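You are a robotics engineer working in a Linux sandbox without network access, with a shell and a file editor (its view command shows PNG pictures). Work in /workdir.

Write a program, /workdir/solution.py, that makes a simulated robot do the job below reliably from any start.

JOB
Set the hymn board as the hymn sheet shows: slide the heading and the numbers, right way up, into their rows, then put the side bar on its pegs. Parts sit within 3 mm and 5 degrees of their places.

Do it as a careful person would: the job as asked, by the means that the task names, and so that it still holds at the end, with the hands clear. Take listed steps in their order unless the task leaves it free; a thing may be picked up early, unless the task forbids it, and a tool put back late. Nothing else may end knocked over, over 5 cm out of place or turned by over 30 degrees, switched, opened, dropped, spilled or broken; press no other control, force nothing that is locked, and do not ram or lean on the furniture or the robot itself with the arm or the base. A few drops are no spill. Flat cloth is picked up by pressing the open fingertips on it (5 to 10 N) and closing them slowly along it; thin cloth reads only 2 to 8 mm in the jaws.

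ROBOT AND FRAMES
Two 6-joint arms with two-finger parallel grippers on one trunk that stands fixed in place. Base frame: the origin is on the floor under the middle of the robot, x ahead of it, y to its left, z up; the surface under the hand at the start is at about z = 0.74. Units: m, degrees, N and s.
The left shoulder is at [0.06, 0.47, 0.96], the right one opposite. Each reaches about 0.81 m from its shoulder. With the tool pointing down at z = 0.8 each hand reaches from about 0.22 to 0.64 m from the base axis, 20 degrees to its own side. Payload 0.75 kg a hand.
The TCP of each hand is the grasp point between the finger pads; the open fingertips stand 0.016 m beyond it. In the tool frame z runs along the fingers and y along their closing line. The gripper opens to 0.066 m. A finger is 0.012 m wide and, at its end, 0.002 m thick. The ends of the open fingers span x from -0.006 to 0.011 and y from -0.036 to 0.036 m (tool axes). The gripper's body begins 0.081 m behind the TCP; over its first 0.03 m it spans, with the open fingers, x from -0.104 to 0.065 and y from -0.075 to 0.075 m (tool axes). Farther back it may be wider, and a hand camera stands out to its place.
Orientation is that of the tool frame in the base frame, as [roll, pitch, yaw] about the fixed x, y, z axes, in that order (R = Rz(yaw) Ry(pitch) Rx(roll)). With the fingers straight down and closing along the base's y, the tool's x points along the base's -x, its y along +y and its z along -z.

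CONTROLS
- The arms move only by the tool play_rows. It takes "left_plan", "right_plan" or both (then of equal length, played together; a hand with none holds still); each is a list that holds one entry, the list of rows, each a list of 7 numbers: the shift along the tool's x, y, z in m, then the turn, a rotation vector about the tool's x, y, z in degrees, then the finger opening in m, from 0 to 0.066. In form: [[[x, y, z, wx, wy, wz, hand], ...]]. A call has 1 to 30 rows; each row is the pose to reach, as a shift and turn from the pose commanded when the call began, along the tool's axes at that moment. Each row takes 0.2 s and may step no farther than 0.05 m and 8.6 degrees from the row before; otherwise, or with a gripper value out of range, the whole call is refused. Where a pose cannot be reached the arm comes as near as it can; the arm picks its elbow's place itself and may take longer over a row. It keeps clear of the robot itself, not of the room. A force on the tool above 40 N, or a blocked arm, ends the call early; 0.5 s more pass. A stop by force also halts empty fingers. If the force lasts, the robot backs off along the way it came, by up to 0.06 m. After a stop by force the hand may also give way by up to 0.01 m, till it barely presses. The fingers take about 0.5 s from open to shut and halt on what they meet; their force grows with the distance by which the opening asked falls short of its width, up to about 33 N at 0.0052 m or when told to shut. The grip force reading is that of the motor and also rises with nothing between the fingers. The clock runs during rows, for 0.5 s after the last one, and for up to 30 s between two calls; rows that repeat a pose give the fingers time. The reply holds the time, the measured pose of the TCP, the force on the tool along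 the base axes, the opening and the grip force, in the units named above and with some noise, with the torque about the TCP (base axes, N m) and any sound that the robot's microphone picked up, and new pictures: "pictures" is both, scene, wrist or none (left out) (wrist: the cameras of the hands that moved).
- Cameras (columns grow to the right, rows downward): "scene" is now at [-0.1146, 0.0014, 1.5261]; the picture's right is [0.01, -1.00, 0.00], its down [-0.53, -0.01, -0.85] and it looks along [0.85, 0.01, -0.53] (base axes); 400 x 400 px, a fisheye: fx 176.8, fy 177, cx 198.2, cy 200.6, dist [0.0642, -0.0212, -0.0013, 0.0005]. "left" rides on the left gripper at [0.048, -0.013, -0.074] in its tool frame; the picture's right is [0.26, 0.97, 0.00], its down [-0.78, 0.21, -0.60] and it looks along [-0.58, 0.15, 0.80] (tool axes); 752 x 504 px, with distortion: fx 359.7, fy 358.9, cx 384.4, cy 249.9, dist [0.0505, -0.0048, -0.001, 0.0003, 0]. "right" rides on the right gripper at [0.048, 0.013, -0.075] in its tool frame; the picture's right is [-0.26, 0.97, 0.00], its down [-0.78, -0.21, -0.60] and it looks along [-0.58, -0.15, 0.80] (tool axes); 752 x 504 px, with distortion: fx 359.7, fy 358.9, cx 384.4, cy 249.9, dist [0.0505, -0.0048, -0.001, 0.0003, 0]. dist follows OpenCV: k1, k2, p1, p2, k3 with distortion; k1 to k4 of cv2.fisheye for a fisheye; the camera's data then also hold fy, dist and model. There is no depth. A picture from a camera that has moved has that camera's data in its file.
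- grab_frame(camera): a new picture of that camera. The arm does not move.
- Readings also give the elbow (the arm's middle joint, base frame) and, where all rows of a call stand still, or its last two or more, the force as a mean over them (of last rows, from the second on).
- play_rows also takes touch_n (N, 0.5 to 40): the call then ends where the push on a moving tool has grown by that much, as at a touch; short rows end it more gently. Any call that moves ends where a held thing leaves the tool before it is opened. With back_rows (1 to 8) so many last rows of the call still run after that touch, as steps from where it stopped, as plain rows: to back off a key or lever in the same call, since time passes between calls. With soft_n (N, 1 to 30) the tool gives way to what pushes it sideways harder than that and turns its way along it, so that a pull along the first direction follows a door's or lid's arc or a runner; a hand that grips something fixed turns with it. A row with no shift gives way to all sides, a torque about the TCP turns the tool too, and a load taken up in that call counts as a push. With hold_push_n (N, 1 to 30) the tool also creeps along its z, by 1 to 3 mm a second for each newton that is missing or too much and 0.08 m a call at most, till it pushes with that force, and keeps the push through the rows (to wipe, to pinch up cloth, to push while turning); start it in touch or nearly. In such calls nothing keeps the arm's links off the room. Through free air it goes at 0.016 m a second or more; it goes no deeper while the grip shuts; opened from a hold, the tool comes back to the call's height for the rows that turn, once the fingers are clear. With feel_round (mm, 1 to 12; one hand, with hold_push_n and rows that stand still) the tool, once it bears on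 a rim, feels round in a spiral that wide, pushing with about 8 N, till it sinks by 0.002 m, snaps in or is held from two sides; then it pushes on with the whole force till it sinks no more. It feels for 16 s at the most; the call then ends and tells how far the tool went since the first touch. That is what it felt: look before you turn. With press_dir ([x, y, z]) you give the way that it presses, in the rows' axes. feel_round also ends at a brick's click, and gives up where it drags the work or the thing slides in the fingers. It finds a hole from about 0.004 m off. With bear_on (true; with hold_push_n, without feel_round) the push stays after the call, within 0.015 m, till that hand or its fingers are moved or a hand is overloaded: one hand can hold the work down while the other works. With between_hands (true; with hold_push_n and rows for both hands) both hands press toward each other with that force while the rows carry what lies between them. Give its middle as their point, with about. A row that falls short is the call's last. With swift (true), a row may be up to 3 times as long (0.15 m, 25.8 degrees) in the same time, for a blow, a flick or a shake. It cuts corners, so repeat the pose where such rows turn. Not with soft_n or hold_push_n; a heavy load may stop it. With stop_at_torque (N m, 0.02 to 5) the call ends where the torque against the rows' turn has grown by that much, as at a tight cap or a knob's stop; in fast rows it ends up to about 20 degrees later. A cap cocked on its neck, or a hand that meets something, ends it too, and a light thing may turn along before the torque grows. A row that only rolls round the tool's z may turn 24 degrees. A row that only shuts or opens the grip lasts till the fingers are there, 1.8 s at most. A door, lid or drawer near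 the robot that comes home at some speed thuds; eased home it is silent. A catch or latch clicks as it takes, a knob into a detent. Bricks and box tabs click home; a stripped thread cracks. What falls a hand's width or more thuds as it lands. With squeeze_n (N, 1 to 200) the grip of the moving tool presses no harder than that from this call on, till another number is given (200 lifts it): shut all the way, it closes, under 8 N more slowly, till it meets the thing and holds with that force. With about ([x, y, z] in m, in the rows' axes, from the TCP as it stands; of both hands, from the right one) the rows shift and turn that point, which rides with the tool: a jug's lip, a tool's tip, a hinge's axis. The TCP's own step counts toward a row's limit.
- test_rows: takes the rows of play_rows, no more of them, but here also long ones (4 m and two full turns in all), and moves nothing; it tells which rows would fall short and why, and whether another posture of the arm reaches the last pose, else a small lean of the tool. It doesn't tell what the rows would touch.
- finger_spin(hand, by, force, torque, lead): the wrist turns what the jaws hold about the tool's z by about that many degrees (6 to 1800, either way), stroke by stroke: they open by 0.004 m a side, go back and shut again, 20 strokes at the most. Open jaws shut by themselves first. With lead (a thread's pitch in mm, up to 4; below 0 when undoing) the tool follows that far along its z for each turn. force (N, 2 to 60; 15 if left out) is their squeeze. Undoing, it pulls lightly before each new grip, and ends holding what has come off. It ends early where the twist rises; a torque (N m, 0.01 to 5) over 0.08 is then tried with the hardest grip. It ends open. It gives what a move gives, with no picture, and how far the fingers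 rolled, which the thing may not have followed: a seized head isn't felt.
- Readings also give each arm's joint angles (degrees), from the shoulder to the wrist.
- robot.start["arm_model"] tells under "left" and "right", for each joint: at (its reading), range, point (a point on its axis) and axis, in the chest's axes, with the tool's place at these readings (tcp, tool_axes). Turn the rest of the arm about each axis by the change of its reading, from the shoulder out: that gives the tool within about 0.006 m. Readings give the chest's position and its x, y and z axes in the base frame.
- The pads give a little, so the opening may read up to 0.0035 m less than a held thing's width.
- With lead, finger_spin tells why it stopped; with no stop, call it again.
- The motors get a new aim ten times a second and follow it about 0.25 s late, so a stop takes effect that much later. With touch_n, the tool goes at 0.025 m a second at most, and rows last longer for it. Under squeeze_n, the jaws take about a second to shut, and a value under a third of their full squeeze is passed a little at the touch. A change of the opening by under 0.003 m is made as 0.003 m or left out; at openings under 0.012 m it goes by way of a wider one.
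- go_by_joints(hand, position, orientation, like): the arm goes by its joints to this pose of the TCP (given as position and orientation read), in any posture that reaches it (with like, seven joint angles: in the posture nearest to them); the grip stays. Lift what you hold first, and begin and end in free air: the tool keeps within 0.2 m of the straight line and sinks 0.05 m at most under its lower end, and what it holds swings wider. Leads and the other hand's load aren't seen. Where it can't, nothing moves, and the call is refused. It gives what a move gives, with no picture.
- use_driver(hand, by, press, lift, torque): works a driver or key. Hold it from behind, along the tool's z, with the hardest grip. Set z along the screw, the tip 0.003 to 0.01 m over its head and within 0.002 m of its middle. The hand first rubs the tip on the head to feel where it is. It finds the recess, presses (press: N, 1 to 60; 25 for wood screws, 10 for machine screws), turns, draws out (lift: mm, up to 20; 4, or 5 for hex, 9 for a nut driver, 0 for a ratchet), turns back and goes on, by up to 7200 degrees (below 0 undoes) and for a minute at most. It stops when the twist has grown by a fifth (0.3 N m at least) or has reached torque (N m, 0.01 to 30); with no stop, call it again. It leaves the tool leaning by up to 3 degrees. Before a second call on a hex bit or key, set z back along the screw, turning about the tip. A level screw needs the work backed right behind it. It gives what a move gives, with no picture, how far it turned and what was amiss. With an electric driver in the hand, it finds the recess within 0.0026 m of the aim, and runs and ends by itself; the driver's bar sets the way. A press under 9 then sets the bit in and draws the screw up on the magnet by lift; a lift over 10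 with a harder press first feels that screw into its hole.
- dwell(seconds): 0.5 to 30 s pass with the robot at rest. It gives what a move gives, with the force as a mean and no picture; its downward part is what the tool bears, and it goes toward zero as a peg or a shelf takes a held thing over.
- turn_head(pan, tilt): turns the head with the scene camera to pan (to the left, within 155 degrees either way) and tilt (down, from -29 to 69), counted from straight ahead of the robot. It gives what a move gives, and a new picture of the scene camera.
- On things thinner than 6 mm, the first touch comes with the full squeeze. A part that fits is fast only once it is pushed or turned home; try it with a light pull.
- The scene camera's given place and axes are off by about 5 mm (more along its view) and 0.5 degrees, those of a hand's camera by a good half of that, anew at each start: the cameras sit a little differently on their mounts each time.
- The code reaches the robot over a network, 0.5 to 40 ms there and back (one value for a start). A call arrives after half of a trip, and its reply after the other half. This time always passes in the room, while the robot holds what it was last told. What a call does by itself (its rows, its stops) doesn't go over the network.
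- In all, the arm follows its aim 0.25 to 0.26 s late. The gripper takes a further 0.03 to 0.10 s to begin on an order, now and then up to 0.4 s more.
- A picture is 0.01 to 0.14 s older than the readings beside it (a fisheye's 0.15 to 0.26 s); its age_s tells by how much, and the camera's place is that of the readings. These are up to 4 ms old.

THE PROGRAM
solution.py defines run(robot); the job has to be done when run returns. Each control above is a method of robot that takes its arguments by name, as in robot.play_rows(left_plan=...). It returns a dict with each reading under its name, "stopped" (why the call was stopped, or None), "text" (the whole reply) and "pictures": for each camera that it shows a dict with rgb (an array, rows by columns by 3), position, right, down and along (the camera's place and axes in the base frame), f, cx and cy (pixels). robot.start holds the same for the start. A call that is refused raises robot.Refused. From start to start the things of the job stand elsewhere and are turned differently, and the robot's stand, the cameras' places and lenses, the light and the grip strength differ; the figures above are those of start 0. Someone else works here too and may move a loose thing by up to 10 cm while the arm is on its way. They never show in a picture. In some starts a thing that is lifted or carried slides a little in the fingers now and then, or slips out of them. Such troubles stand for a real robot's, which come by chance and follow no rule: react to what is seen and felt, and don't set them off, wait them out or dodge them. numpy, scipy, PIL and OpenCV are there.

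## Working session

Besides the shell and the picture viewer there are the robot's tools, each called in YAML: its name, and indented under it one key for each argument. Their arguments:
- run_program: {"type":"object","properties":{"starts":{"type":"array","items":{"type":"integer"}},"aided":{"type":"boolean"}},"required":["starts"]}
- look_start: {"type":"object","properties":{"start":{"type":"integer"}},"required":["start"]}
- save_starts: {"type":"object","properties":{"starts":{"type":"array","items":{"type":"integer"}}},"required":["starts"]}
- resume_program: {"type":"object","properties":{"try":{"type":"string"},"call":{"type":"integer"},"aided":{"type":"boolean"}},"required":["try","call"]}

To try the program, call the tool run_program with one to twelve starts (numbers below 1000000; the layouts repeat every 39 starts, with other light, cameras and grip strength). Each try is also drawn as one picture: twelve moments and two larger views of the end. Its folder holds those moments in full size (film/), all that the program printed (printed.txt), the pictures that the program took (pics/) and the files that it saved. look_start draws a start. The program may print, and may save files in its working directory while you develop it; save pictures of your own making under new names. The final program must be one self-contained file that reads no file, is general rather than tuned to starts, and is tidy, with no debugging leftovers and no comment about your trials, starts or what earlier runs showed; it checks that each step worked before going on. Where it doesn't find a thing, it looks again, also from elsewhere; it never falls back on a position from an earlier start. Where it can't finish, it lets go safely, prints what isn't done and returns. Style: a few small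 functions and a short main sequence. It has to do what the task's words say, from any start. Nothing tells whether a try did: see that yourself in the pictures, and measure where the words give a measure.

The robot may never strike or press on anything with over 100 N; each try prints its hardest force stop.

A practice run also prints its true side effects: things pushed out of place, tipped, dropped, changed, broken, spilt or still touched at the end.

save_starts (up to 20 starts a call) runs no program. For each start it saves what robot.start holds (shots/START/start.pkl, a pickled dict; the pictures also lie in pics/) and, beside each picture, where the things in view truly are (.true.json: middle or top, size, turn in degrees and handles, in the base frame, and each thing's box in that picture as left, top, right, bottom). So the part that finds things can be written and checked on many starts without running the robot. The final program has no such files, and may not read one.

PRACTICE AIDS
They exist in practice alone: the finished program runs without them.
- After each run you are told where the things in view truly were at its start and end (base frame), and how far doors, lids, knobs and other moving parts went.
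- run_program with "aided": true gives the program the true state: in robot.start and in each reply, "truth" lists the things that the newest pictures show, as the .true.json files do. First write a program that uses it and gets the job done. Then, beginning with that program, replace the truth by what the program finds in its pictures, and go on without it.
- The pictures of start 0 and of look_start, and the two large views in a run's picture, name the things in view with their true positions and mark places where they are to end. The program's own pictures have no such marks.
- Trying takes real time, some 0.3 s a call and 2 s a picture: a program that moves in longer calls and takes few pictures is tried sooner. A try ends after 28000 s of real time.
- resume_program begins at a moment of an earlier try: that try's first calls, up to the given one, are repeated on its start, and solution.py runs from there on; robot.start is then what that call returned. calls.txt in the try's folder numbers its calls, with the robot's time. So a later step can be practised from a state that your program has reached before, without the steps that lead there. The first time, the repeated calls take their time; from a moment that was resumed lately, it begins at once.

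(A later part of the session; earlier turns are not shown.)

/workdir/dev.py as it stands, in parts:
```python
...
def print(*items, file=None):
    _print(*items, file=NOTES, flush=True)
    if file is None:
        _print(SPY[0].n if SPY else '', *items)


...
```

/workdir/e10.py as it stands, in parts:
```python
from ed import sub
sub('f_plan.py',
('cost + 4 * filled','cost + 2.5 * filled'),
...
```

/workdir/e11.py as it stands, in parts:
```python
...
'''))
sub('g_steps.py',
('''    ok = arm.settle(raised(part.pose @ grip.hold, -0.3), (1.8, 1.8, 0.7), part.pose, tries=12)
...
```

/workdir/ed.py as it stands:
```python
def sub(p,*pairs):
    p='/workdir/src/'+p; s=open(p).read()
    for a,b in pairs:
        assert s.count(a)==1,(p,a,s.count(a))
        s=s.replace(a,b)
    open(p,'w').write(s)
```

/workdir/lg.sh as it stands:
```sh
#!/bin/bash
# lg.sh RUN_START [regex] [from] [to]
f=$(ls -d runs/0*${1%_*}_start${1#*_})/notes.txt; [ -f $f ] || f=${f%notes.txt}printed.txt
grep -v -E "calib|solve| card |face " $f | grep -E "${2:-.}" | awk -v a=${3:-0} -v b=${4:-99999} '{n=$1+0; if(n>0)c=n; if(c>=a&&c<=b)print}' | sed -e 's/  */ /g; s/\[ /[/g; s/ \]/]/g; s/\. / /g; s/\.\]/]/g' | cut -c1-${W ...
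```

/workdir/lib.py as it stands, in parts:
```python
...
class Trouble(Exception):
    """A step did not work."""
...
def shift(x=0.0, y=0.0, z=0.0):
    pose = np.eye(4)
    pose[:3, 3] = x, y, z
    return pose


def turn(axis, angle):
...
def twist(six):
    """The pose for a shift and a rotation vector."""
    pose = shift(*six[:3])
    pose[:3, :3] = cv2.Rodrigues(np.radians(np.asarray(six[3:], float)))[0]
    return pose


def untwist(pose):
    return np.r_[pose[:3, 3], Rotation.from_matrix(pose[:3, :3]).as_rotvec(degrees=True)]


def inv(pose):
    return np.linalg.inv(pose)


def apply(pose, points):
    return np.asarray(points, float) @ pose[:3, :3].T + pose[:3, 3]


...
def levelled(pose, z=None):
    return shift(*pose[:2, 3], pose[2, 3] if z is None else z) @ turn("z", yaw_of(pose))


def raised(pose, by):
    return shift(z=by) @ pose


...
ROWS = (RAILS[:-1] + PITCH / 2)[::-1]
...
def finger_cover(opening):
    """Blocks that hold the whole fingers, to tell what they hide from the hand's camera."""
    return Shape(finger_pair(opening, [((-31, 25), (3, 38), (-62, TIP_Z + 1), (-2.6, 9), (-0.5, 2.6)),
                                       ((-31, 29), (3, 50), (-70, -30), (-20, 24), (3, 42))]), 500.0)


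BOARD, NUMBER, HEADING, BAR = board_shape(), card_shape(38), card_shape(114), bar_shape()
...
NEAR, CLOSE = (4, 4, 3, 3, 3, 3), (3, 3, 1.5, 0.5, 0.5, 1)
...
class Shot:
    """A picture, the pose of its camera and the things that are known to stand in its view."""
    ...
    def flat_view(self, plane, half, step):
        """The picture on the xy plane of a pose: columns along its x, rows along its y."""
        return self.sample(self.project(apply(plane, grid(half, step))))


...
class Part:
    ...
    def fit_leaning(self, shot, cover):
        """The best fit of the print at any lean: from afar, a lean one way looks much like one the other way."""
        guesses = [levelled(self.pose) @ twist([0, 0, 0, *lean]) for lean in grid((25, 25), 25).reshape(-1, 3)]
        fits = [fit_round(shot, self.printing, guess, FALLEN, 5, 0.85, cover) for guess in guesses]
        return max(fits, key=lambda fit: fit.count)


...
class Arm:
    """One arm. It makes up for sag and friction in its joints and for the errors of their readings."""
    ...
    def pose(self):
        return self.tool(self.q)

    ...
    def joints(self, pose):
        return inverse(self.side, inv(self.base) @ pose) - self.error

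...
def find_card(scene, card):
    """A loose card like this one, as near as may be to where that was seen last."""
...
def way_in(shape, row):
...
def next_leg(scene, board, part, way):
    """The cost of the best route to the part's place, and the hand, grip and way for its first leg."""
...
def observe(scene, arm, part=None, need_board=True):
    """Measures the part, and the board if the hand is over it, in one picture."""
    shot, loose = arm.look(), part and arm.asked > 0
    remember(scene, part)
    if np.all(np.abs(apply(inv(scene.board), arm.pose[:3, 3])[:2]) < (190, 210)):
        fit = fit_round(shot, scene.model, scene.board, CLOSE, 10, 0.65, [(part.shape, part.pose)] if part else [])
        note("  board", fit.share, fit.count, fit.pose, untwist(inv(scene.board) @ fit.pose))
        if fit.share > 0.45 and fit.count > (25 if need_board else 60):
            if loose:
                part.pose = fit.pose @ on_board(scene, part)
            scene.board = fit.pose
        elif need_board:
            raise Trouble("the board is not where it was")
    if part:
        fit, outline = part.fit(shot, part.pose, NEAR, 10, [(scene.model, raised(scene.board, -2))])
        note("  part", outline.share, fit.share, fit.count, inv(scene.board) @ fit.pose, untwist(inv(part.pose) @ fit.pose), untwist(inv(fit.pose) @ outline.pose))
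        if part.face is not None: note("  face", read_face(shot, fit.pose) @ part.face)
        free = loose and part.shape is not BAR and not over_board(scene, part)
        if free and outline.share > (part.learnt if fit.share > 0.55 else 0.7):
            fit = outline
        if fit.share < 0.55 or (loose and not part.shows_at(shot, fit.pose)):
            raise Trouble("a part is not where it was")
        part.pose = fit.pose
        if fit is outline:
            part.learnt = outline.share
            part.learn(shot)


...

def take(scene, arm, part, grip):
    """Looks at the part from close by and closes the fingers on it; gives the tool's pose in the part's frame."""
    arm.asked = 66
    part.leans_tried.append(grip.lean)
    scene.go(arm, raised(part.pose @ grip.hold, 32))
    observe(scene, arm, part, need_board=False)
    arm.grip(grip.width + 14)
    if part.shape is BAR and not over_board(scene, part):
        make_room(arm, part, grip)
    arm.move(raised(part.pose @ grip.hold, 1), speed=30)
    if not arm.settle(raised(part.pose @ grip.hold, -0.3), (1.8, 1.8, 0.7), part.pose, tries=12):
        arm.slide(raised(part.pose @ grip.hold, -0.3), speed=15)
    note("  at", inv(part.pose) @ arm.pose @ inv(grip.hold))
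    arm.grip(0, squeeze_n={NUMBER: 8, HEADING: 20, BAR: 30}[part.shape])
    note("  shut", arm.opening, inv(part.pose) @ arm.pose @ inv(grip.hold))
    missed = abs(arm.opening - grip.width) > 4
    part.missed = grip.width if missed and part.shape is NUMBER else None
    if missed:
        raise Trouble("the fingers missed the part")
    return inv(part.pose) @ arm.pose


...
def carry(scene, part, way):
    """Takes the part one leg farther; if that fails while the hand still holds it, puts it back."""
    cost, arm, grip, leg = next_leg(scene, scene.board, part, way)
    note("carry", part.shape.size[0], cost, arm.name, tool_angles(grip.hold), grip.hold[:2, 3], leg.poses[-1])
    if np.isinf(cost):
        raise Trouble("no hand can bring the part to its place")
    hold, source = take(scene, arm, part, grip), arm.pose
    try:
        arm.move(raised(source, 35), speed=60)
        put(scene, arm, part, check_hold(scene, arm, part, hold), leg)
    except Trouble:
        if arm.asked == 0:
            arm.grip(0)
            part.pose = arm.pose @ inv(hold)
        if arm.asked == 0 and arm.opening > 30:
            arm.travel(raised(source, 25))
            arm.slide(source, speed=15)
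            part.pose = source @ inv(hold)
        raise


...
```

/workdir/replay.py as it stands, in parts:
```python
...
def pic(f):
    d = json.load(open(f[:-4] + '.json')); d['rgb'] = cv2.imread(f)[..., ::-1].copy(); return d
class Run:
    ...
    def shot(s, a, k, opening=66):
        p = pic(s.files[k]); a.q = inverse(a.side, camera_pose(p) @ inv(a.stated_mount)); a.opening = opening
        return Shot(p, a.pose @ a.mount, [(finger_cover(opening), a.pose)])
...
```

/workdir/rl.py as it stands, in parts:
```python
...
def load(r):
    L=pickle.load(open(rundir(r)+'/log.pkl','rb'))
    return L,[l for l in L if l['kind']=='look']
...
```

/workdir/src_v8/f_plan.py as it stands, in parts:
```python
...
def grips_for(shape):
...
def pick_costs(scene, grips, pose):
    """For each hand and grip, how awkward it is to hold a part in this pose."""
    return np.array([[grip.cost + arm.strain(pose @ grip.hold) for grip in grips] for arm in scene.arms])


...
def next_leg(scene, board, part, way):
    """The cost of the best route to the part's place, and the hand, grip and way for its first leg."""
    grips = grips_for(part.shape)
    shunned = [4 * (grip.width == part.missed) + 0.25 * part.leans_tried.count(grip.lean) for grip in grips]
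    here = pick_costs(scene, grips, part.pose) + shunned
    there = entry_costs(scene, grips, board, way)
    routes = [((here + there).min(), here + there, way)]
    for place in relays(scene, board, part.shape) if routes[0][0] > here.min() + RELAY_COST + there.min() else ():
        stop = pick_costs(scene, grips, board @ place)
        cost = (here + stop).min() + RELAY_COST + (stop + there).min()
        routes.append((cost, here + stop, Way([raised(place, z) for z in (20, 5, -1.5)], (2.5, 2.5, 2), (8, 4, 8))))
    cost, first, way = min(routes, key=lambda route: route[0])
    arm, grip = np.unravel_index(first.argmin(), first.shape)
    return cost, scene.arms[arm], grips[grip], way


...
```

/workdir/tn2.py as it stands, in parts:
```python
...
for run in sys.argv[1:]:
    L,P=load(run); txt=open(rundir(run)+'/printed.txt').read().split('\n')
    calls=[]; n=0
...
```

```bash
cd /workdir && cat o1.txt o2.txt | tr -s ' ' | sed 's/_start/_/' | cut -c1-150
```

```text
036_80 17 0.51 0.49 113 [ 202.3 -151.5 7.7 -1.2 -1.1 -0.9] | 0.57 131 [ 202.3 -151.7 6.3 -8.2 -3.2 -0.2] True 
036_80 20 0.48 0.50 114 [ 202.4 -151.8 7.2 -1.7 -1.9 -1. ] | 0.55 125 [ 202.3 -152.1 5.9 -7.3 -2.5 -0.5] True 
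036_80 23 0.53 0.55 125 [ 202.4 -151.9 6.9 -2.3 -1.3 -1.1] | 0.54 123 [ 202.4 -152. 6.3 -6.1 -2.2 -0.7] True 
036_80 26 0.51 0.52 120 [ 202.7 -151.3 8. -0.3 -1.4 -1.4] | 0.58 132 [ 203. -151.2 8.6 -7.2 -8.3 -0.2] True 
036_80 29 0.52 0.52 118 [ 202.7 -151.5 7.7 -0.5 -2.3 -1.2] | 0.56 128 [ 202.7 -151.7 6.6 -8.8 -3.7 -0.2] True 
036_80 32 0.51 0.52 119 [ 202.8 -151.7 7. -2.4 -1.4 -1. ] | 0.56 128 [ 202.8 -151.9 6.2 -8.7 -3.5 -0.4] True 
036_80 35 0.53 0.52 120 [ 202.9 -151. 8. 1.1 -4.2 -1.4] | 0.57 130 [ 201.9 -151.1 8.3 -9.7 19.7 -4.4] True 
036_80 38 0.52 0.52 119 [ 202.6 -152. 7.4 -1.7 -2.8 -1. ] | 0.55 126 [ 202.6 -152.1 6.4 -6.3 -2.9 -0.6] True 
036_80 41 0.55 0.53 121 [ 202.4 -152. 6.7 -3. -1.3 -1. ] | 0.55 125 [ 202.5 -152. 6.5 -8.8 -4.1 -0.3] True 
036_80 48 0.66 0.66 170 [205. -69.1 8.7 -1.9 -1.7 0.2] | 0.67 174 [205.2 -69.2 8.8 -9.7 -6.8 1.1] True 
036_80 91 0.51 0.52 148 [ 270.2 -154.3 8.4 0.4 -0.9 -4.1] | 0.52 148 [ 270.1 -154.5 8. -0.5 0.3 -4.2] True 
036_80 94 0.51 0.48 138 [ 269.9 -154.8 8. -0.4 -0.7 -4.1] | 0.51 144 [ 269.9 -154.8 8. -0.4 -0.9 -4.1] True 
036_80 97 0.51 0.52 149 [ 270.4 -154.6 7.4 0.1 -0.6 -4.2] | 0.51 146 [ 270.5 -154.6 7.4 -0.1 -1.7 -4.1] True 
036_80 100 0.53 0.53 151 [ 270.2 -154.2 7.5 -0.6 -0.5 -4.2] | 0.52 147 [ 270.2 -154.2 7.6 -0.9 -1. -4.1] True 
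036_80 103 0.51 0.50 142 [ 270.4 -154.8 7.8 -0.4 -0.5 -4.2] | 0.51 145 [ 270.4 -154.7 7.9 0.5 1. -4.3] True 
036_80 106 0.52 0.53 150 [ 270.4 -154.5 7.7 -0.1 -0.3 -4.1] | 0.52 148 [ 270.4 -154.5 7.7 -0.3 -0.6 -4.2] True 
036_80 109 0.53 0.52 147 [ 269.9 -154.6 7.8 -0.2 -1.3 -4. ] | 0.52 148 [ 270. -154.6 7.8 -0.2 -1.6 -4. ] True 
036_80 112 0.52 0.52 149 [ 270.2 -154.8 7.3 -0.8 -0.5 -4.2] | 0.52 149 [ 270.2 -154.8 7.4 -0.1 1. -4.4] True 
036_80 115 0.50 0.51 145 [ 270.3 -154.8 8.4 0.2 -0.7 -4. ] | 0.52 148 [ 270.1 -155.1 7.7 -0.7 0.2 -4.1] True 
036_80 118 0.49 0.49 141 [ 270.3 -154.4 8.1 0.3 -0.7 -4.2] | 0.52 148 [ 270.3 -154.5 7.6 -0.4 -1.9 -4.1] True 
036_80 121 0.53 0.53 151 [ 270.3 -154.7 7.2 -0.8 -1. -4.2] | 0.54 153 [ 270.3 -154.6 7.4 -0.6 -2.3 -4.1] True 
036_80 124 0.51 0.51 145 [ 270.2 -155. 7.3 -1. -0.8 -4.1] | 0.51 145 [ 270.2 -154.8 7.9 -0.4 0.3 -4.2] True 
036_80 127 0.53 0.53 151 [ 269.9 -154.3 7.4 -0.5 -0.2 -4.2] | 0.53 151 [ 270.1 -154.1 8.2 1. -2.2 -4.2] True 
036_80 130 0.51 0.52 147 [ 270.2 -154.6 8.1 0.1 -0.2 -4.3] | 0.53 151 [ 270.3 -154.7 7.9 -0.3 -1.8 -4.1] True 
036_80 133 0.51 0.51 145 [ 270.5 -155. 7.6 0. -0.7 -4.1] | 0.52 149 [ 270.5 -155. 7.5 -0.3 -2.2 -3.7] True 
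036_80 136 0.51 0.50 143 [ 270.1 -154.6 7.3 -0.9 -0.8 -4.1] | 0.51 146 [ 270.1 -154.6 7.5 -0.7 0.4 -4.3] True 
036_80 139 0.50 0.50 143 [ 270. -154.7 7.6 -0.3 -0.7 -4.1] | 0.54 155 [ 269.9 -154.8 7.4 -0.7 0.2 -4.2] True 
036_80 142 0.52 0.51 145 [ 270.4 -154.5 7.6 -0.4 -0.8 -4.1] | 0.51 146 [ 270.5 -154.5 7.6 -0.5 -1.5 -4.1] True 
036_80 145 0.52 0.52 148 [ 270.2 -154.4 8.3 0.1 -1. -4.1] | 0.52 147 [ 270.2 -154.6 7.7 -1.1 -1.4 -4. ] True 
036_80 148 0.52 0.51 144 [ 270.1 -154.5 7.6 -0.5 -0.8 -4.1] | 0.52 147 [ 270.2 -154.6 7.5 -0.8 -1.9 -4. ] True 
036_80 151 0.52 0.52 149 [ 270.3 -154.4 8.1 0.3 -0.3 -4.2] | 0.52 148 [ 270.3 -154.5 7.9 0.1 -0.8 -4.1] True 
036_80 154 0.53 0.53 151 [ 270.1 -155.2 7.2 -0.8 -0.8 -4. ] | 0.53 150 [ 270.2 -155. 7.7 0.5 -0.9 -3.9] True 
036_80 157 0.52 0.52 148 [ 270.3 -154.8 7.6 -0.4 -0.5 -4.2] | 0.52 149 [ 270.3 -154.8 7.7 -0. -0.6 -4.3] True 
036_80 160 0.52 0.53 152 [ 270.5 -154.8 7.8 -0.4 -0.9 -4. ] | 0.52 148 [ 270.6 -154.8 7.8 -0.3 -2. -3.9] True 
036_80 163 0.51 0.51 144 [ 269.8 -155. 8.3 -0.2 -0.9 -4.1] | 0.52 147 [ 269.8 -155. 8.2 -0.4 -0.1 -4.3] True 
036_80 166 0.51 0.52 148 [ 270.7 -154.1 7.9 0.3 -0.9 -4.2] | 0.52 149 [ 270.7 -154.1 7.7 0.1 -1.7 -4.2] True 
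037_80 17 0.49 0.54 123 [ 202.2 -151.3 7.2 -1.7 -1.6 -0.9] | 0.55 127 [ 202.2 -151.6 6. -8.8 -2.9 -0.2] True 
037_80 24 0.57 0.55 140 [204.8 -68.9 8.3 -0.9 -2.2 0.5] | 0.63 161 [205.2 -68.8 9.2 -13.7 -9.6 2.4] True 
037_80 67 0.51 0.52 147 [ 270.2 -154.3 8.1 -0.4 -1.3 -3.6] | 0.53 149 [ 270.3 -154.2 8.3 -0.1 -2.1 -3.6] True 
037_80 88 0.63 0.63 181 [273.8 -69.5 9. 1.3 0.8 -1.2] | 0.63 182 [273.7 -69.5 9.4 -0.1 1.8 -1.2] True 
037_80 146 0.73 0.73 617 [235.9 146.8 10.3 -0.3 1.4 1.4] | 0.72 608 [235.9 146.8 10.4 -0.3 1.4 1.4] True 
038_122 74 0.73 0.71 197 [ 209.9 -124.1 9.9 -1. -6.8 175.6] | 0.99 274 [ 209.1 -124.2 10.9 -0.7 -17.2 178.5] True <<<
038_126 39 0.40 0.36 77 [23.1 39.1 10.6 0.3 -0.1 -0.2] | 0.33 68 [27.1 39.1 10.8 -2.3 0.8 -0.4] False 
038_133 16 0.62 0.63 145 [186.2 -65.9 6. 0.2 1.9 -17.1] | 0.66 152 [185.3 -65.7 9.3 -11.3 15. -21.6] True 
038_133 37 0.69 0.71 196 [-246.4 -54.7 12.8 0.2 0.1 -4.2] | 0.72 198 [-246.4 -54.5 12.5 0.7 0.2 -4.2] True 
038_133 43 0.08 0.09 25 [ 25. -23.8 16.9 0.1 -0. 0.1] | 0.12 32 [ 22.1 -23.7 17.5 0.1 22.7 -2.8] False 
038_133 49 0.75 0.75 205 [-177.7 -60.6 12.7 2.1 -1.1 -1.2] | 0.75 206 [-177.7 -60.5 12.8 2.4 -1.3 -1.1] True 
038_133 55 0.54 0.56 155 [ 28.1 -20.7 12.1 4.5 1.3 -1.8] | 0.57 157 [ 28. -20.6 12.9 7.5 2.4 -1.8] False 
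038_133 82 0.78 0.79 215 [-241.6 25.2 13.9 0.4 0.6 -2.4] | 0.85 232 [-241.6 25.2 14. 0. 0.5 -2.3] True 
038_133 91 0.62 0.62 176 [ 258.9 -143.1 5.1 0.5 0.3 -16.6] | 0.65 185 [ 258.9 -143.1 5.5 2.5 -0.7 -16.8] True 
038_133 105 0.75 0.76 198 [212.7 -47.1 7.8 -1.6 0.2 -12.4] | 0.75 196 [212.8 -47.3 7.6 -5.9 -3.3 -11.6] True 
038_147 73 0.75 0.77 212 [-241.2 -80.4 13.6 1.1 -0. -2.3] | 0.79 218 [-241.3 -80.1 12.9 2.3 0.3 -2.7] True 
038_147 118 0.44 0.43 321 [ 93.1 100.6 10.9 -0.1 0.3 0.5] | 0.41 295 [ 87.5 100.4 10.2 -3.7 -0.8 0.6] True 
038_147 123 0.44 0.44 292 [ 86.7 100.8 9.9 -1.7 -1.3 0.9] | 0.42 297 [ 92.5 101. 10.8 1.1 0.4 0.8] True 
1092
036_103 36 0.71 0.71 163 [213.9 -77.5 9.7 -0.2 -1.1 -6. ] | 0.71 163 [213.6 -77.8 8.3 -3.4 2. -5.7] True 
036_107 92 0.69 0.69 191 [-187. -91.2 11.8 -0.1 0.3 -2.8] | 0.70 194 [-187. -91.3 12.3 -2.3 1.4 -2.9] True 
036_107 106 0.67 0.67 185 [-255.2 -87. 12.9 1.5 0.1 -5. ] | 0.68 189 [-255.2 -86.9 12.4 2.9 -0. -5.1] True 
036_99 28 0.79 0.79 181 [224.9 -60.7 11.9 1.6 -2.3 -7.6] | 0.84 191 [224.9 -60.8 11.3 0.4 -4.6 -7.3] True 
037_112 90 0.64 0.63 175 [-189.7 -123.4 9.1 1.2 1.2 -0.6] | 0.66 182 [-189.6 -123.5 8.5 -0.1 -1.5 -1.2] True 
037_112 109 0.69 0.70 194 [-256.9 -118.5 8.9 0.5 -0.7 -3.2] | 0.71 197 [-257. -118.2 7.9 2.9 -0. -3.5] True 
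037_112 128 0.77 0.78 177 [-186.8 -41.6 10.7 0.3 0. 1.6] | 0.84 190 [-186.6 -42. 9.2 -3.1 -1.7 1.7] True 
037_114 26 0.75 0.75 168 [172.2 -95.8 10.6 1.5 -0.9 -13.3] | 0.83 186 [172.5 -95.7 10.8 -0.1 -6.9 -13. ] True 
037_114 78 0.79 0.80 226 [ 237.9 -110.8 11.2 1.2 -1.5 -15.9] | 0.79 223 [ 238.1 -110.9 11.8 1.5 -5.5 -16.1] True 
037_145 82 0.77 0.77 211 [-148.1 -75.9 12.7 2. -1.5 4.3] | 0.78 215 [-148. -75.9 12.5 1.6 -4.7 4.2] True 
037_145 96 0.76 0.77 212 [-216.9 -79.4 9.9 0.9 -0.5 1.4] | 0.80 220 [-216.8 -79.8 8.8 -6.5 4.4 -0.4] True 
037_145 113 0.75 0.79 178 [-148.7 -29.8 10.1 1.5 -1.7 6.4] | 0.79 178 [-148.6 -29.7 10.4 3.7 -4.3 6.7] True 
038_125 62 0.78 0.78 213 [-264.5 28.1 8.5 1. -0.4 -10.2] | 0.80 220 [-264.5 27.9 9.5 -1.3 -1.4 -10. ] True 
038_125 80 0.71 0.73 201 [-200.8 -66.1 9.5 -1.2 -0.7 -9.8] | 0.73 202 [-200.9 -65.9 8.5 0.3 1. -9.9] True 
038_125 124 0.76 0.75 206 [-267. -53.9 5.1 1.1 -0.4 -13. ] | 0.75 207 [-266.8 -53.9 5.6 2.3 -4.5 -13.3] True 
038_131 16 0.78 0.77 174 [ 205.4 -113.6 10.1 -0.9 1.4 -7.5] | 0.81 182 [ 205.1 -113.6 10.4 -2.8 7.7 -7.8] True 
038_131 102 0.73 0.73 409 [266.5 76.8 10.6 -0.4 0.3 -6.1] | 0.73 404 [266.5 76.8 10.6 -0.4 0.3 -6.1] True 
038_134 117 0.79 0.80 224 [-240.9 79.1 10.8 -1.3 1.6 170.4] | 0.79 222 [-241. 78.9 10.1 -0.5 4.7 171.2] True 
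038_134 135 0.73 0.74 167 [-173.4 69.3 10. 0. 1.6 172.6] | 0.76 171 [-174.1 69.2 9.9 4. -12.8 172. ] True 
038_155 60 0.74 0.74 204 [-205.1 -142.3 8.8 2.1 -1.2 4.2] | 0.77 211 [-205.2 -142.3 9.5 4.6 -1.7 4.4] True 
1206
```

```bash
cd /workdir && cat > e13.py <<'EOF'
from ed import sub
sub('g_steps.py',
('''        fit, outline = part.fit(shot, part.pose, NEAR, 10, [(scene.model, raised(scene.board, -2))])
''','''        cover = [(scene.model, raised(scene.board, -2))]
        fit, outline = part.fit(shot, part.pose, NEAR, 10, cover)
        leaning = part.fit_leaning(shot, cover) if loose and part.shape is not BAR and fit.share < 0.8 else fit
        if leaning.count > 1.25 * fit.count:
            fit, outline = part.fit(shot, leaning.pose, NEAR, 0, cover)
'''),
('''def take(scene, arm, part, grip):
    """Looks at the part from close by and closes the fingers on it; gives the tool's pose in the part's frame."""
    arm.asked = 66
    part.leans_tried.append(grip.lean)
    scene.go(arm, raised(part.pose @ grip.hold, 32))
    observe(scene, arm, part, need_board=False)
    arm.grip(grip.width + 14)
''','''def approach(scene, arm, part, grip):
    """Brings the open hand over the part for a close look; tells whether the part lies about as it seemed to."""
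    arm.asked, expected = 66, part.pose
    part.leans_tried.append(grip.lean)
    scene.go(arm, raised(expected @ grip.hold, 32))
    observe(scene, arm, part, need_board=False)
    return np.linalg.norm(untwist(inv(expected) @ part.pose)[3:]) < 12


def take(scene, arm, part, grip):
    """Closes the fingers on the part; gives the tool's pose in the part's frame."""
    arm.grip(grip.width + 14)
'''),
('''    hold, source = take(scene, arm, part, grip), arm.pose
''','''    if not approach(scene, arm, part, grip):
        return
    hold, source = take(scene, arm, part, grip), arm.pose
'''))
EOF
python3 e13.py; cat src/[a-z]_*.py > lib.py
cat > t54.py <<'EOF'
from replay import *
import sys,copy,time
R=Run('40_321131'); a,b=pickle.load(open('/tmp/a.pkl','rb')); c0=pickle.load(open('/tmp/c.pkl','rb')); c0.shape=NUMBER
tex=R.shot(a,43).flat_view(c0.pose@shift(z=3),(19,26),.2); tex[:6]=tex[-6:]=tex[:,:6]=tex[:,-6:]=(34,34,38)
lens=pic(R.files[46]); H,W=lens['rgb'].shape[:2]
u,v=np.meshgrid((np.arange(2*W)-.5)/2,(np.arange(2*H)-.5)/2)
K=np.array([[lens['f'],0,lens['cx']],[0,lens['fy'],lens['cy']],[0,0,1]])
rays=np.c_[cv2.undistortPoints(np.c_[u.ravel(),v.ravel()][:,None],K,np.array(lens['dist']))[:,0],np.ones(u.size)].astype(np.float32)
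fing=np.all([pic(R.files[k])['rgb'].max(-1)<60 for k in (5,6,7,8,9,10,17,19,45,46,47)],0)
rng=np.random.default_rng(int(sys.argv[1]))
def render(cam,pose):
    im=np.empty((2*H*2*W,3),np.float32); im[:]=(200,175,125)
    T=inv(pose)@cam; d=rays@T[:3,:3].T.astype(np.float32); o=T[:3,3].astype(np.float32)
    for z in (0,1.5,3):
        t=(z-o[2])/d[:,2]; x=o[0]+t*d[:,0]; y=o[1]+t*d[:,1]; m=(abs(x)<19)&(abs(y)<26)&(t>0)
        im[m]=tex[np.round((y[m]+26)/.2).astype(int),np.round((x[m]+19)/.2).astype(int)] if z==3 and o[2]>3 else 15
    im=cv2.GaussianBlur(cv2.resize(im.reshape(2*H,2*W,3),(W,H),interpolation=cv2.INTER_AREA),(0,0),.6); im[fing]=12
    return np.clip(im+rng.normal(0,3,im.shape),0,255).astype(np.uint8)
class Sc(Scene):
    def __init__(s):
        r=R.arm('right'); s.arms=[a,r]; s.board=s.origin=b; s.filled={}; s.model=BOARD; s.closed=False
    def go(s,arm,pose): arm.q=arm.joints(pose); arm.opening=66
looks=[]
def look(self):
    cam=self.pose@self.mount; looks.append(render(cam,true)); return Shot(dict(lens,rgb=looks[-1]),cam,[(finger_cover(66),self.pose)])
Arm.look=look
sc=Sc()
for n in range(int(sys.argv[2])):
    tilt=rng.uniform(15,55); ax=rng.choice([0,90,90,180,270,270])+rng.normal(0,15); yaw=rng.uniform(-180,180)
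    true=shift(rng.uniform(380,560),rng.uniform(320,380),754)@turn('z',yaw)@twist([0,0,0,*apply(turn('z',ax),[tilt,0,0])])
    c=copy.copy(c0); c.leans_tried=[]; c.pose=levelled(shift(*rng.normal(0,40,2))@true,800); looks.clear(); res=[]
    for k in range(3):
        try:
            c.pose=find_card(sc,c); res.append(f'f{len(looks)}:%d'%np.linalg.norm(untwist(inv(true)@c.pose)[3:]))
            for j in range(3):
                cost,arm,grip,leg=next_leg(sc,b,c,way_in(NUMBER,ROWS[1]))
                if np.isinf(cost): raise Trouble('no hand')
                ok=approach(sc,arm,c,grip); res.append(f'a{grip.width}')
                if ok: break
            break
        except Trouble as e: res.append(str(e)[:14]); ok=False
    e=untwist(inv(true)@c.pose); ok=ok and np.linalg.norm(e[:3])<2.5 and np.linalg.norm(e[3:])<5
    print('%2d ax %4d yaw %4d'%(tilt,ax,yaw),'OK ' if ok else 'BAD',res,'' if ok else e.round(1),flush=True)
EOF
export OMP_NUM_THREADS=1 OPENBLAS_NUM_THREADS=1; (timeout 560 python3 t54.py 0 45 > o1.txt 2>&1 & timeout 560 python3 t54.py 1 45 > o2.txt 2>&1; wait); sort -n o1.txt o2.txt
```

```text
  t=(z-o[2])/d[:,2]; x=o[0]+t*d[:,0]; y=o[1]+t*d[:,1]; m=(abs(x)<19)&(abs(y)<26)&(t>0)
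  t=(z-o[2])/d[:,2]; x=o[0]+t*d[:,0]; y=o[1]+t*d[:,1]; m=(abs(x)<19)&(abs(y)<26)&(t>0)
/workdir/t54.py:15: RuntimeWarning: divide by zero encountered in divide
/workdir/t54.py:15: RuntimeWarning: divide by zero encountered in divide
15 ax   -2 yaw  146 OK  ['f1:1', 'a38'] 
16 ax   11 yaw  133 OK  ['f1:0', 'a38'] 
16 ax  180 yaw  128 OK  ['f1:0', 'a38'] 
17 ax   28 yaw   86 OK  ['f1:0', 'a38'] 
18 ax   22 yaw  112 OK  ['f1:4', 'a38'] 
18 ax  141 yaw -173 OK  ['f1:0', 'a38'] 
18 ax  287 yaw -107 OK  ['f1:0', 'a38'] 
20 ax   83 yaw  -30 OK  ['f1:0', 'a38'] 
20 ax   99 yaw  116 OK  ['f1:0', 'a38'] 
20 ax  172 yaw   44 OK  ['f1:19', 'a38', 'a38'] 
21 ax    0 yaw -121 OK  ['f1:0', 'a38'] 
21 ax  116 yaw  -33 OK  ['f1:0', 'a38'] 
22 ax    3 yaw   58 OK  ['f1:0', 'a38'] 
22 ax   -3 yaw  -32 OK  ['f1:0', 'a38'] 
22 ax   90 yaw   54 OK  ['f1:27', 'a38', 'a38'] 
22 ax  204 yaw   16 OK  ['f1:0', 'a38'] 
23 ax   74 yaw    8 BAD ['f2:14', 'a38'] [ 0.4  0.1 -0.7  2.7 -8.5  0.3]
23 ax   86 yaw   99 OK  ['f1:0', 'a38'] 
24 ax  187 yaw  135 OK  ['f1:0', 'a38'] 
25 ax   25 yaw  -29 OK  ['f1:1', 'a38'] 
25 ax   74 yaw  -22 OK  ['f1:0', 'a38'] 
25 ax   88 yaw  -52 OK  ['f1:0', 'a38'] 
25 ax  280 yaw   80 OK  ['f1:0', 'a38'] 
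26 ax   82 yaw  137 BAD ['f1:16', 'a38'] [  0.8   0.2  -1.4   3.4 -12.3   0.5]
26 ax  154 yaw  159 OK  ['f1:0', 'a38'] 
27 ax   -5 yaw   18 OK  ['f1:1', 'a38'] 
27 ax   75 yaw  155 BAD ['f1:18', 'a38'] [  0.6  -0.1  -0.3  -0.1 -11.2   0.9]
27 ax  181 yaw  133 OK  ['f1:0', 'a38'] 
27 ax  264 yaw  -94 OK  ['f1:1', 'a38'] 
28 ax  -21 yaw -131 OK  ['f1:12', 'a38'] 
28 ax  278 yaw  159 OK  ['f1:30', 'a38', 'a38'] 
29 ax  267 yaw  116 OK  ['f1:43', 'a38', 'a38'] 
30 ax   99 yaw  -53 OK  ['f1:1', 'a38'] 
30 ax  125 yaw -119 OK  ['f1:0', 'a38'] 
31 ax  289 yaw   -7 OK  ['f1:39', 'a38', 'a38'] 
32 ax   99 yaw   90 OK  ['f1:49', 'a38', 'a38'] 
32 ax  176 yaw -104 OK  ['f1:1', 'a38'] 
32 ax  180 yaw   60 OK  ['f1:45', 'a38', 'a38'] 
33 ax    2 yaw   56 OK  ['f1:0', 'a38'] 
33 ax  190 yaw -174 OK  ['f1:0', 'a38'] 
33 ax  196 yaw   82 OK  ['f1:46', 'a38', 'a38'] 
35 ax  -33 yaw  160 OK  ['f2:2', 'a38'] 
35 ax  176 yaw   35 OK  ['f1:2', 'a38'] 
35 ax  274 yaw  161 OK  ['f2:31', 'a38', 'a38'] 
36 ax   72 yaw  125 OK  ['f1:17', 'a38', 'a38'] 
36 ax   76 yaw  -41 OK  ['f1:3', 'a38'] 
36 ax  290 yaw  166 OK  ['f1:10', 'a38'] 
37 ax  256 yaw  -27 OK  ['f4:51', 'a38', 'a52'] 
37 ax  306 yaw -111 OK  ['f3:56', 'a38', 'a38'] 
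38 ax    6 yaw  -29 OK  ['f1:17', 'no hand', 'f2:2', 'a38'] 
38 ax  284 yaw  -11 OK  ['f1:58', 'a38', 'a52'] 
39 ax    3 yaw  -94 OK  ['f4:49', 'a38', 'a38'] 
39 ax  172 yaw  176 OK  ['f1:59', 'a part is not ', 'f14:24', 'a38', 'a38'] 
39 ax  286 yaw -166 OK  ['f2:60', 'a38', 'a38'] 
40 ax  105 yaw  -89 OK  ['f11:45', 'a38', 'a38'] 
40 ax  134 yaw  -51 OK  ['f2:56', 'a38', 'a38'] 
40 ax  189 yaw -174 OK  ['f5:62', 'a part is not ', 'f18:28', 'a38', 'a38'] 
40 ax  266 yaw  -47 OK  ['f3:47', 'a38', 'a52'] 
41 ax   78 yaw    2 BAD ['f5:25', 'a38'] [  1.4  -0.1  -1.   -0.1 -22.6   2.2]
42 ax   79 yaw -170 OK  ['f4:49', 'a38', 'a52'] 
42 ax  250 yaw   39 OK  ['f4:57', 'a38', 'a38'] 
42 ax  270 yaw -108 OK  ['f3:53', 'a38', 'a52'] 
43 ax   83 yaw -116 OK  ['f11:43', 'a38', 'a52'] 
43 ax  279 yaw  -24 OK  ['f9:36', 'a part is not ', 'f14:54', 'a38', 'a52'] 
43 ax  283 yaw -109 OK  ['f3:51', 'a38', 'a52'] 
44 ax   55 yaw   -6 OK  ['f5:57', 'a38', 'a52'] 
44 ax  186 yaw   27 BAD ['f1:64', 'a part is not ', 'f3:71', 'a part is not ', 'f5:71', 'a part is not '] [ -3.9  15.2 -14.9  68.7  18.6  -1.1]
44 ax  187 yaw  -73 OK  ['f1:50', 'a38', 'a38'] 
44 ax  262 yaw  136 OK  ['f2:26', 'a38', 'a52'] 
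45 ax   11 yaw  -95 OK  ['f4:50', 'a38', 'a38'] 
45 ax   70 yaw  170 OK  ['f4:58', 'a38', 'a52'] 
45 ax   72 yaw  109 OK  ['f3:52', 'a38', 'a52'] 
45 ax  123 yaw   19 OK  ['f2:54', 'a38', 'a38'] 
45 ax  190 yaw   -2 BAD ['f1:69', 'a part is not ', 'f3:72', 'a part is not ', 'f5:72', 'a part is not '] [ -3.6  13.9 -12.9  70.2  18.6  -1. ]
45 ax  252 yaw  169 OK  ['f2:63', 'a38', 'a52'] 
46 ax  180 yaw  164 OK  ['f1:69', 'a part is not ', 'f14:32', 'a38', 'a38'] 
47 ax   -9 yaw -121 OK  ['f4:52', 'a38', 'a38'] 
47 ax  107 yaw   81 OK  ['f1:69', 'a38', 'a52'] 
47 ax  183 yaw   54 OK  ['f3:71', 'a38', 'a38'] 
47 ax  268 yaw  -42 OK  ['f3:66', 'a38', 'a52'] 
47 ax  273 yaw -175 OK  ['f2:68', 'a38', 'a52'] 
48 ax   88 yaw -162 OK  ['f4:56', 'a38', 'a52'] 
48 ax  280 yaw -149 OK  ['f2:53', 'a38', 'a52'] 
51 ax   71 yaw   98 OK  ['f2:44', 'a38', 'a52'] 
51 ax   95 yaw   35 OK  ['f7:45', 'a38', 'a52'] 
52 ax  285 yaw   84 BAD ['a card was not', 'a card was not', 'a card was not'] [ 20.5 -29.   59.1 -17.3  49.1  -8. ]
52 ax  289 yaw   97 BAD ['a card was not', 'a card was not', 'a card was not'] [ 40.3 -51.9  48.9 -22.3  47.7 -10. ]
53 ax   54 yaw   99 OK  ['f1:80', 'a part is not ', 'f4:62', 'a38', 'a52'] 
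54 ax  278 yaw  153 OK  ['f6:53', 'a38', 'a52'] 
54 ax  291 yaw -125 OK  ['f1:79', 'a38', 'a52'] 
```

```bash
cd /workdir && cat > e14.py <<'EOF'
from ed import sub
sub('f_plan.py',
('''    grips = grips_for(part.shape)
    shunned = [4 * (grip.width == part.missed) + 0.25 * part.leans_tried.count(grip.lean) for grip in grips]
    here = pick_costs(scene, grips, part.pose) + shunned
''','''    def shunned(grip):
        sloping = abs((part.pose @ grip.hold)[2, 1]) > 0.33
        return 4 * (sloping or grip.width == part.missed) + 0.25 * part.leans_tried.count(grip.lean)

    grips = grips_for(part.shape)
    here = pick_costs(scene, grips, part.pose) + [shunned(grip) for grip in grips]
'''))
EOF
python3 e14.py; ./build.sh dev.py
```

```text
(no output)
```

run_program:
  starts: [321131]

```text
start 321131: the program ran to its end; ended at 1489 s after 728 calls; force stops 0; side effects: none; picture: runs/041_start321131/film.png
truly, at the start (base frame, m): hymn board middle [0.529, 0.098, 0.754], turned 95.0 degrees; side bar middle [0.575, 0.463, 0.747], turned -84.0 degrees; number card middle [0.47, 0.298, 0.754], turned -87.0 degrees; number card middle [0.551, 0.367, 0.754], turned -90.0 degrees; number card middle [0.552, 0.299, 0.754], turned -90.0 degrees; number card middle [0.387, 0.365, 0.754], turned -91.0 degrees; number card middle [0.633, 0.368, 0.754], turned -88.0 degrees; number card middle [0.433, -0.177, 0.754], turned -86.0 degrees; number card middle [0.388, 0.297, 0.754], turned -89.0 degrees; number card middle [0.515, -0.168, 0.754], turned -83.0 degrees; number card middle [0.469, 0.366, 0.754], turned -89.0 degrees; number card middle [0.634, 0.3, 0.754], turned -90.0 degrees; number card middle [0.426, -0.11, 0.754],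 turned -84.0 degrees; number card middle [0.507, -0.101, 0.754], turned -82.0 degrees; heading card middle [0.617, -0.123, 0.754], turned -83.0 degrees; card rest middle [0.511, 0.333, 0.746], turned -89.0 degrees
truly, at the end (base frame, m): hymn board middle [0.525, 0.095, 0.754], turned 94.0 degrees; side bar middle [0.54, 0.179, 0.759], turned -86.0 degrees; number card middle [0.488, 0.053, 0.754], turned 94.0 degrees; number card middle [0.485, 0.091, 0.754], turned 94.0 degrees; number card middle [0.483, 0.129, 0.754], turned 94.0 degrees; number card middle [0.549, 0.058, 0.754], turned 94.0 degrees; number card middle [0.61, 0.062, 0.754], turned 94.0 degrees; number card middle [0.67, 0.066, 0.754], turned 94.0 degrees; number card middle [0.546, 0.096, 0.754], turned 94.0 degrees; number card middle [0.607, 0.1, 0.754], turned 94.0 degrees; number card middle [0.604, 0.138, 0.754], turned 94.0 degrees; number card middle [0.544, 0.134, 0.754], turned 94.0 degrees; number card middle [0.668, 0.104, 0.754], turned 94.0 degrees; number card middle [0.665, 0.142, 0.754], turned 94.0 degrees; heading card middle [0.425, 0.087, 0.754], turned 94.0 degrees; brass keeper middle [0.397, -0.415, 0.748], turned -98.0 degrees
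600 trying again: the left arm was stopped: stopped in row 28 (left hand): the held thing left the tool; the commanded pose is now the measured one
623 trying again: the left arm was stopped: stopped in row 15 (left hand): the held thing left the tool; the commanded pose is now the measured one
```

```bash
cd /workdir && grep -c "left the tool" runs/03[2-9]*/printed.txt runs/04*/printed.txt | grep -v ':0' | sed 's/runs\///;s/\/printed.txt//' | tr '\n' ' '; ./lg.sh 41_321131 'trying|twins|carry|shut' | tail -16
```

```text
032_start2:1 033_start2:1 033_start44:2 033_start47:1 033_start69:1 034_start84:2 034_start90:1 034_start93:3 036_start103:2 036_start106:5 036_start107:3 036_start97:1 036_start99:2 037_start112:1 037_start115:2 037_start116:3 037_start145:1 037_start87:2 038_start117:1 038_start125:2 038_start133:2 038_start134:1 038_start155:2 039_start131172:4 039_start935279:2 040_start321131:1 040_start323673:2 040_start51440:3 040_start917077:1 041_start321131:2 526/122 shut 37.40 [-1 1.2 -0.2 -0.1 0.4 -0]
555/130 twins 0.98 [570.6 -134.4 753.1 2.8 0 -83.1]
555/130 carry 114.00 6.95 right [0 20 -0] [30.65 0] [5 70.3 16.5 0 0 180]
573/131 shut 51.00 [-0.4 -0.5 2.1 0.2 0.1 0.3]
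584/135 carry 114.00 0.00 left [-0 -20 -0] [23.33 0] [104 100.8 11 0 0 0]
594/136 shut 51.10 [1.1 1.2 0.1 -0.1 0.2 0.2]
trying again: the left arm was stopped: stopped in row 28 (left hand): the held thing left the tool; the commanded pose is no
608/139 twins 0.97 [407.9 158.8 765.8 -15.2 5.5 174]
610/140 carry 114.00 0.25 left [-0 -20 -0] [23.33 0] [104 100.8 11 0 0 0]
617/141 shut 51.10 [0.2 -0.3 -0.9 -0.2 0.1 -0.2]
trying again: the left arm was stopped: stopped in row 15 (left hand): the held thing left the tool; the commanded pose is no
631/144 twins 0.97 [394.8 199.9 756.6 22.1 7.2 145.2]
633/145 carry 114.00 4.25 left [0 -12 -0] [9.68 0] [104 100.8 11 0 0 0]
639/146 shut 51.20 [-0.1 -0.7 -0 0.1 0.2 -0]
678/157 carry 49.00 0.95 left [90 -4 -0] [-0 -18.92] [84.5 -21.2 8 0 0 0]
685/158 shut 48.80 [0.8 1.2 -0.2 0.3 0 -0]
```

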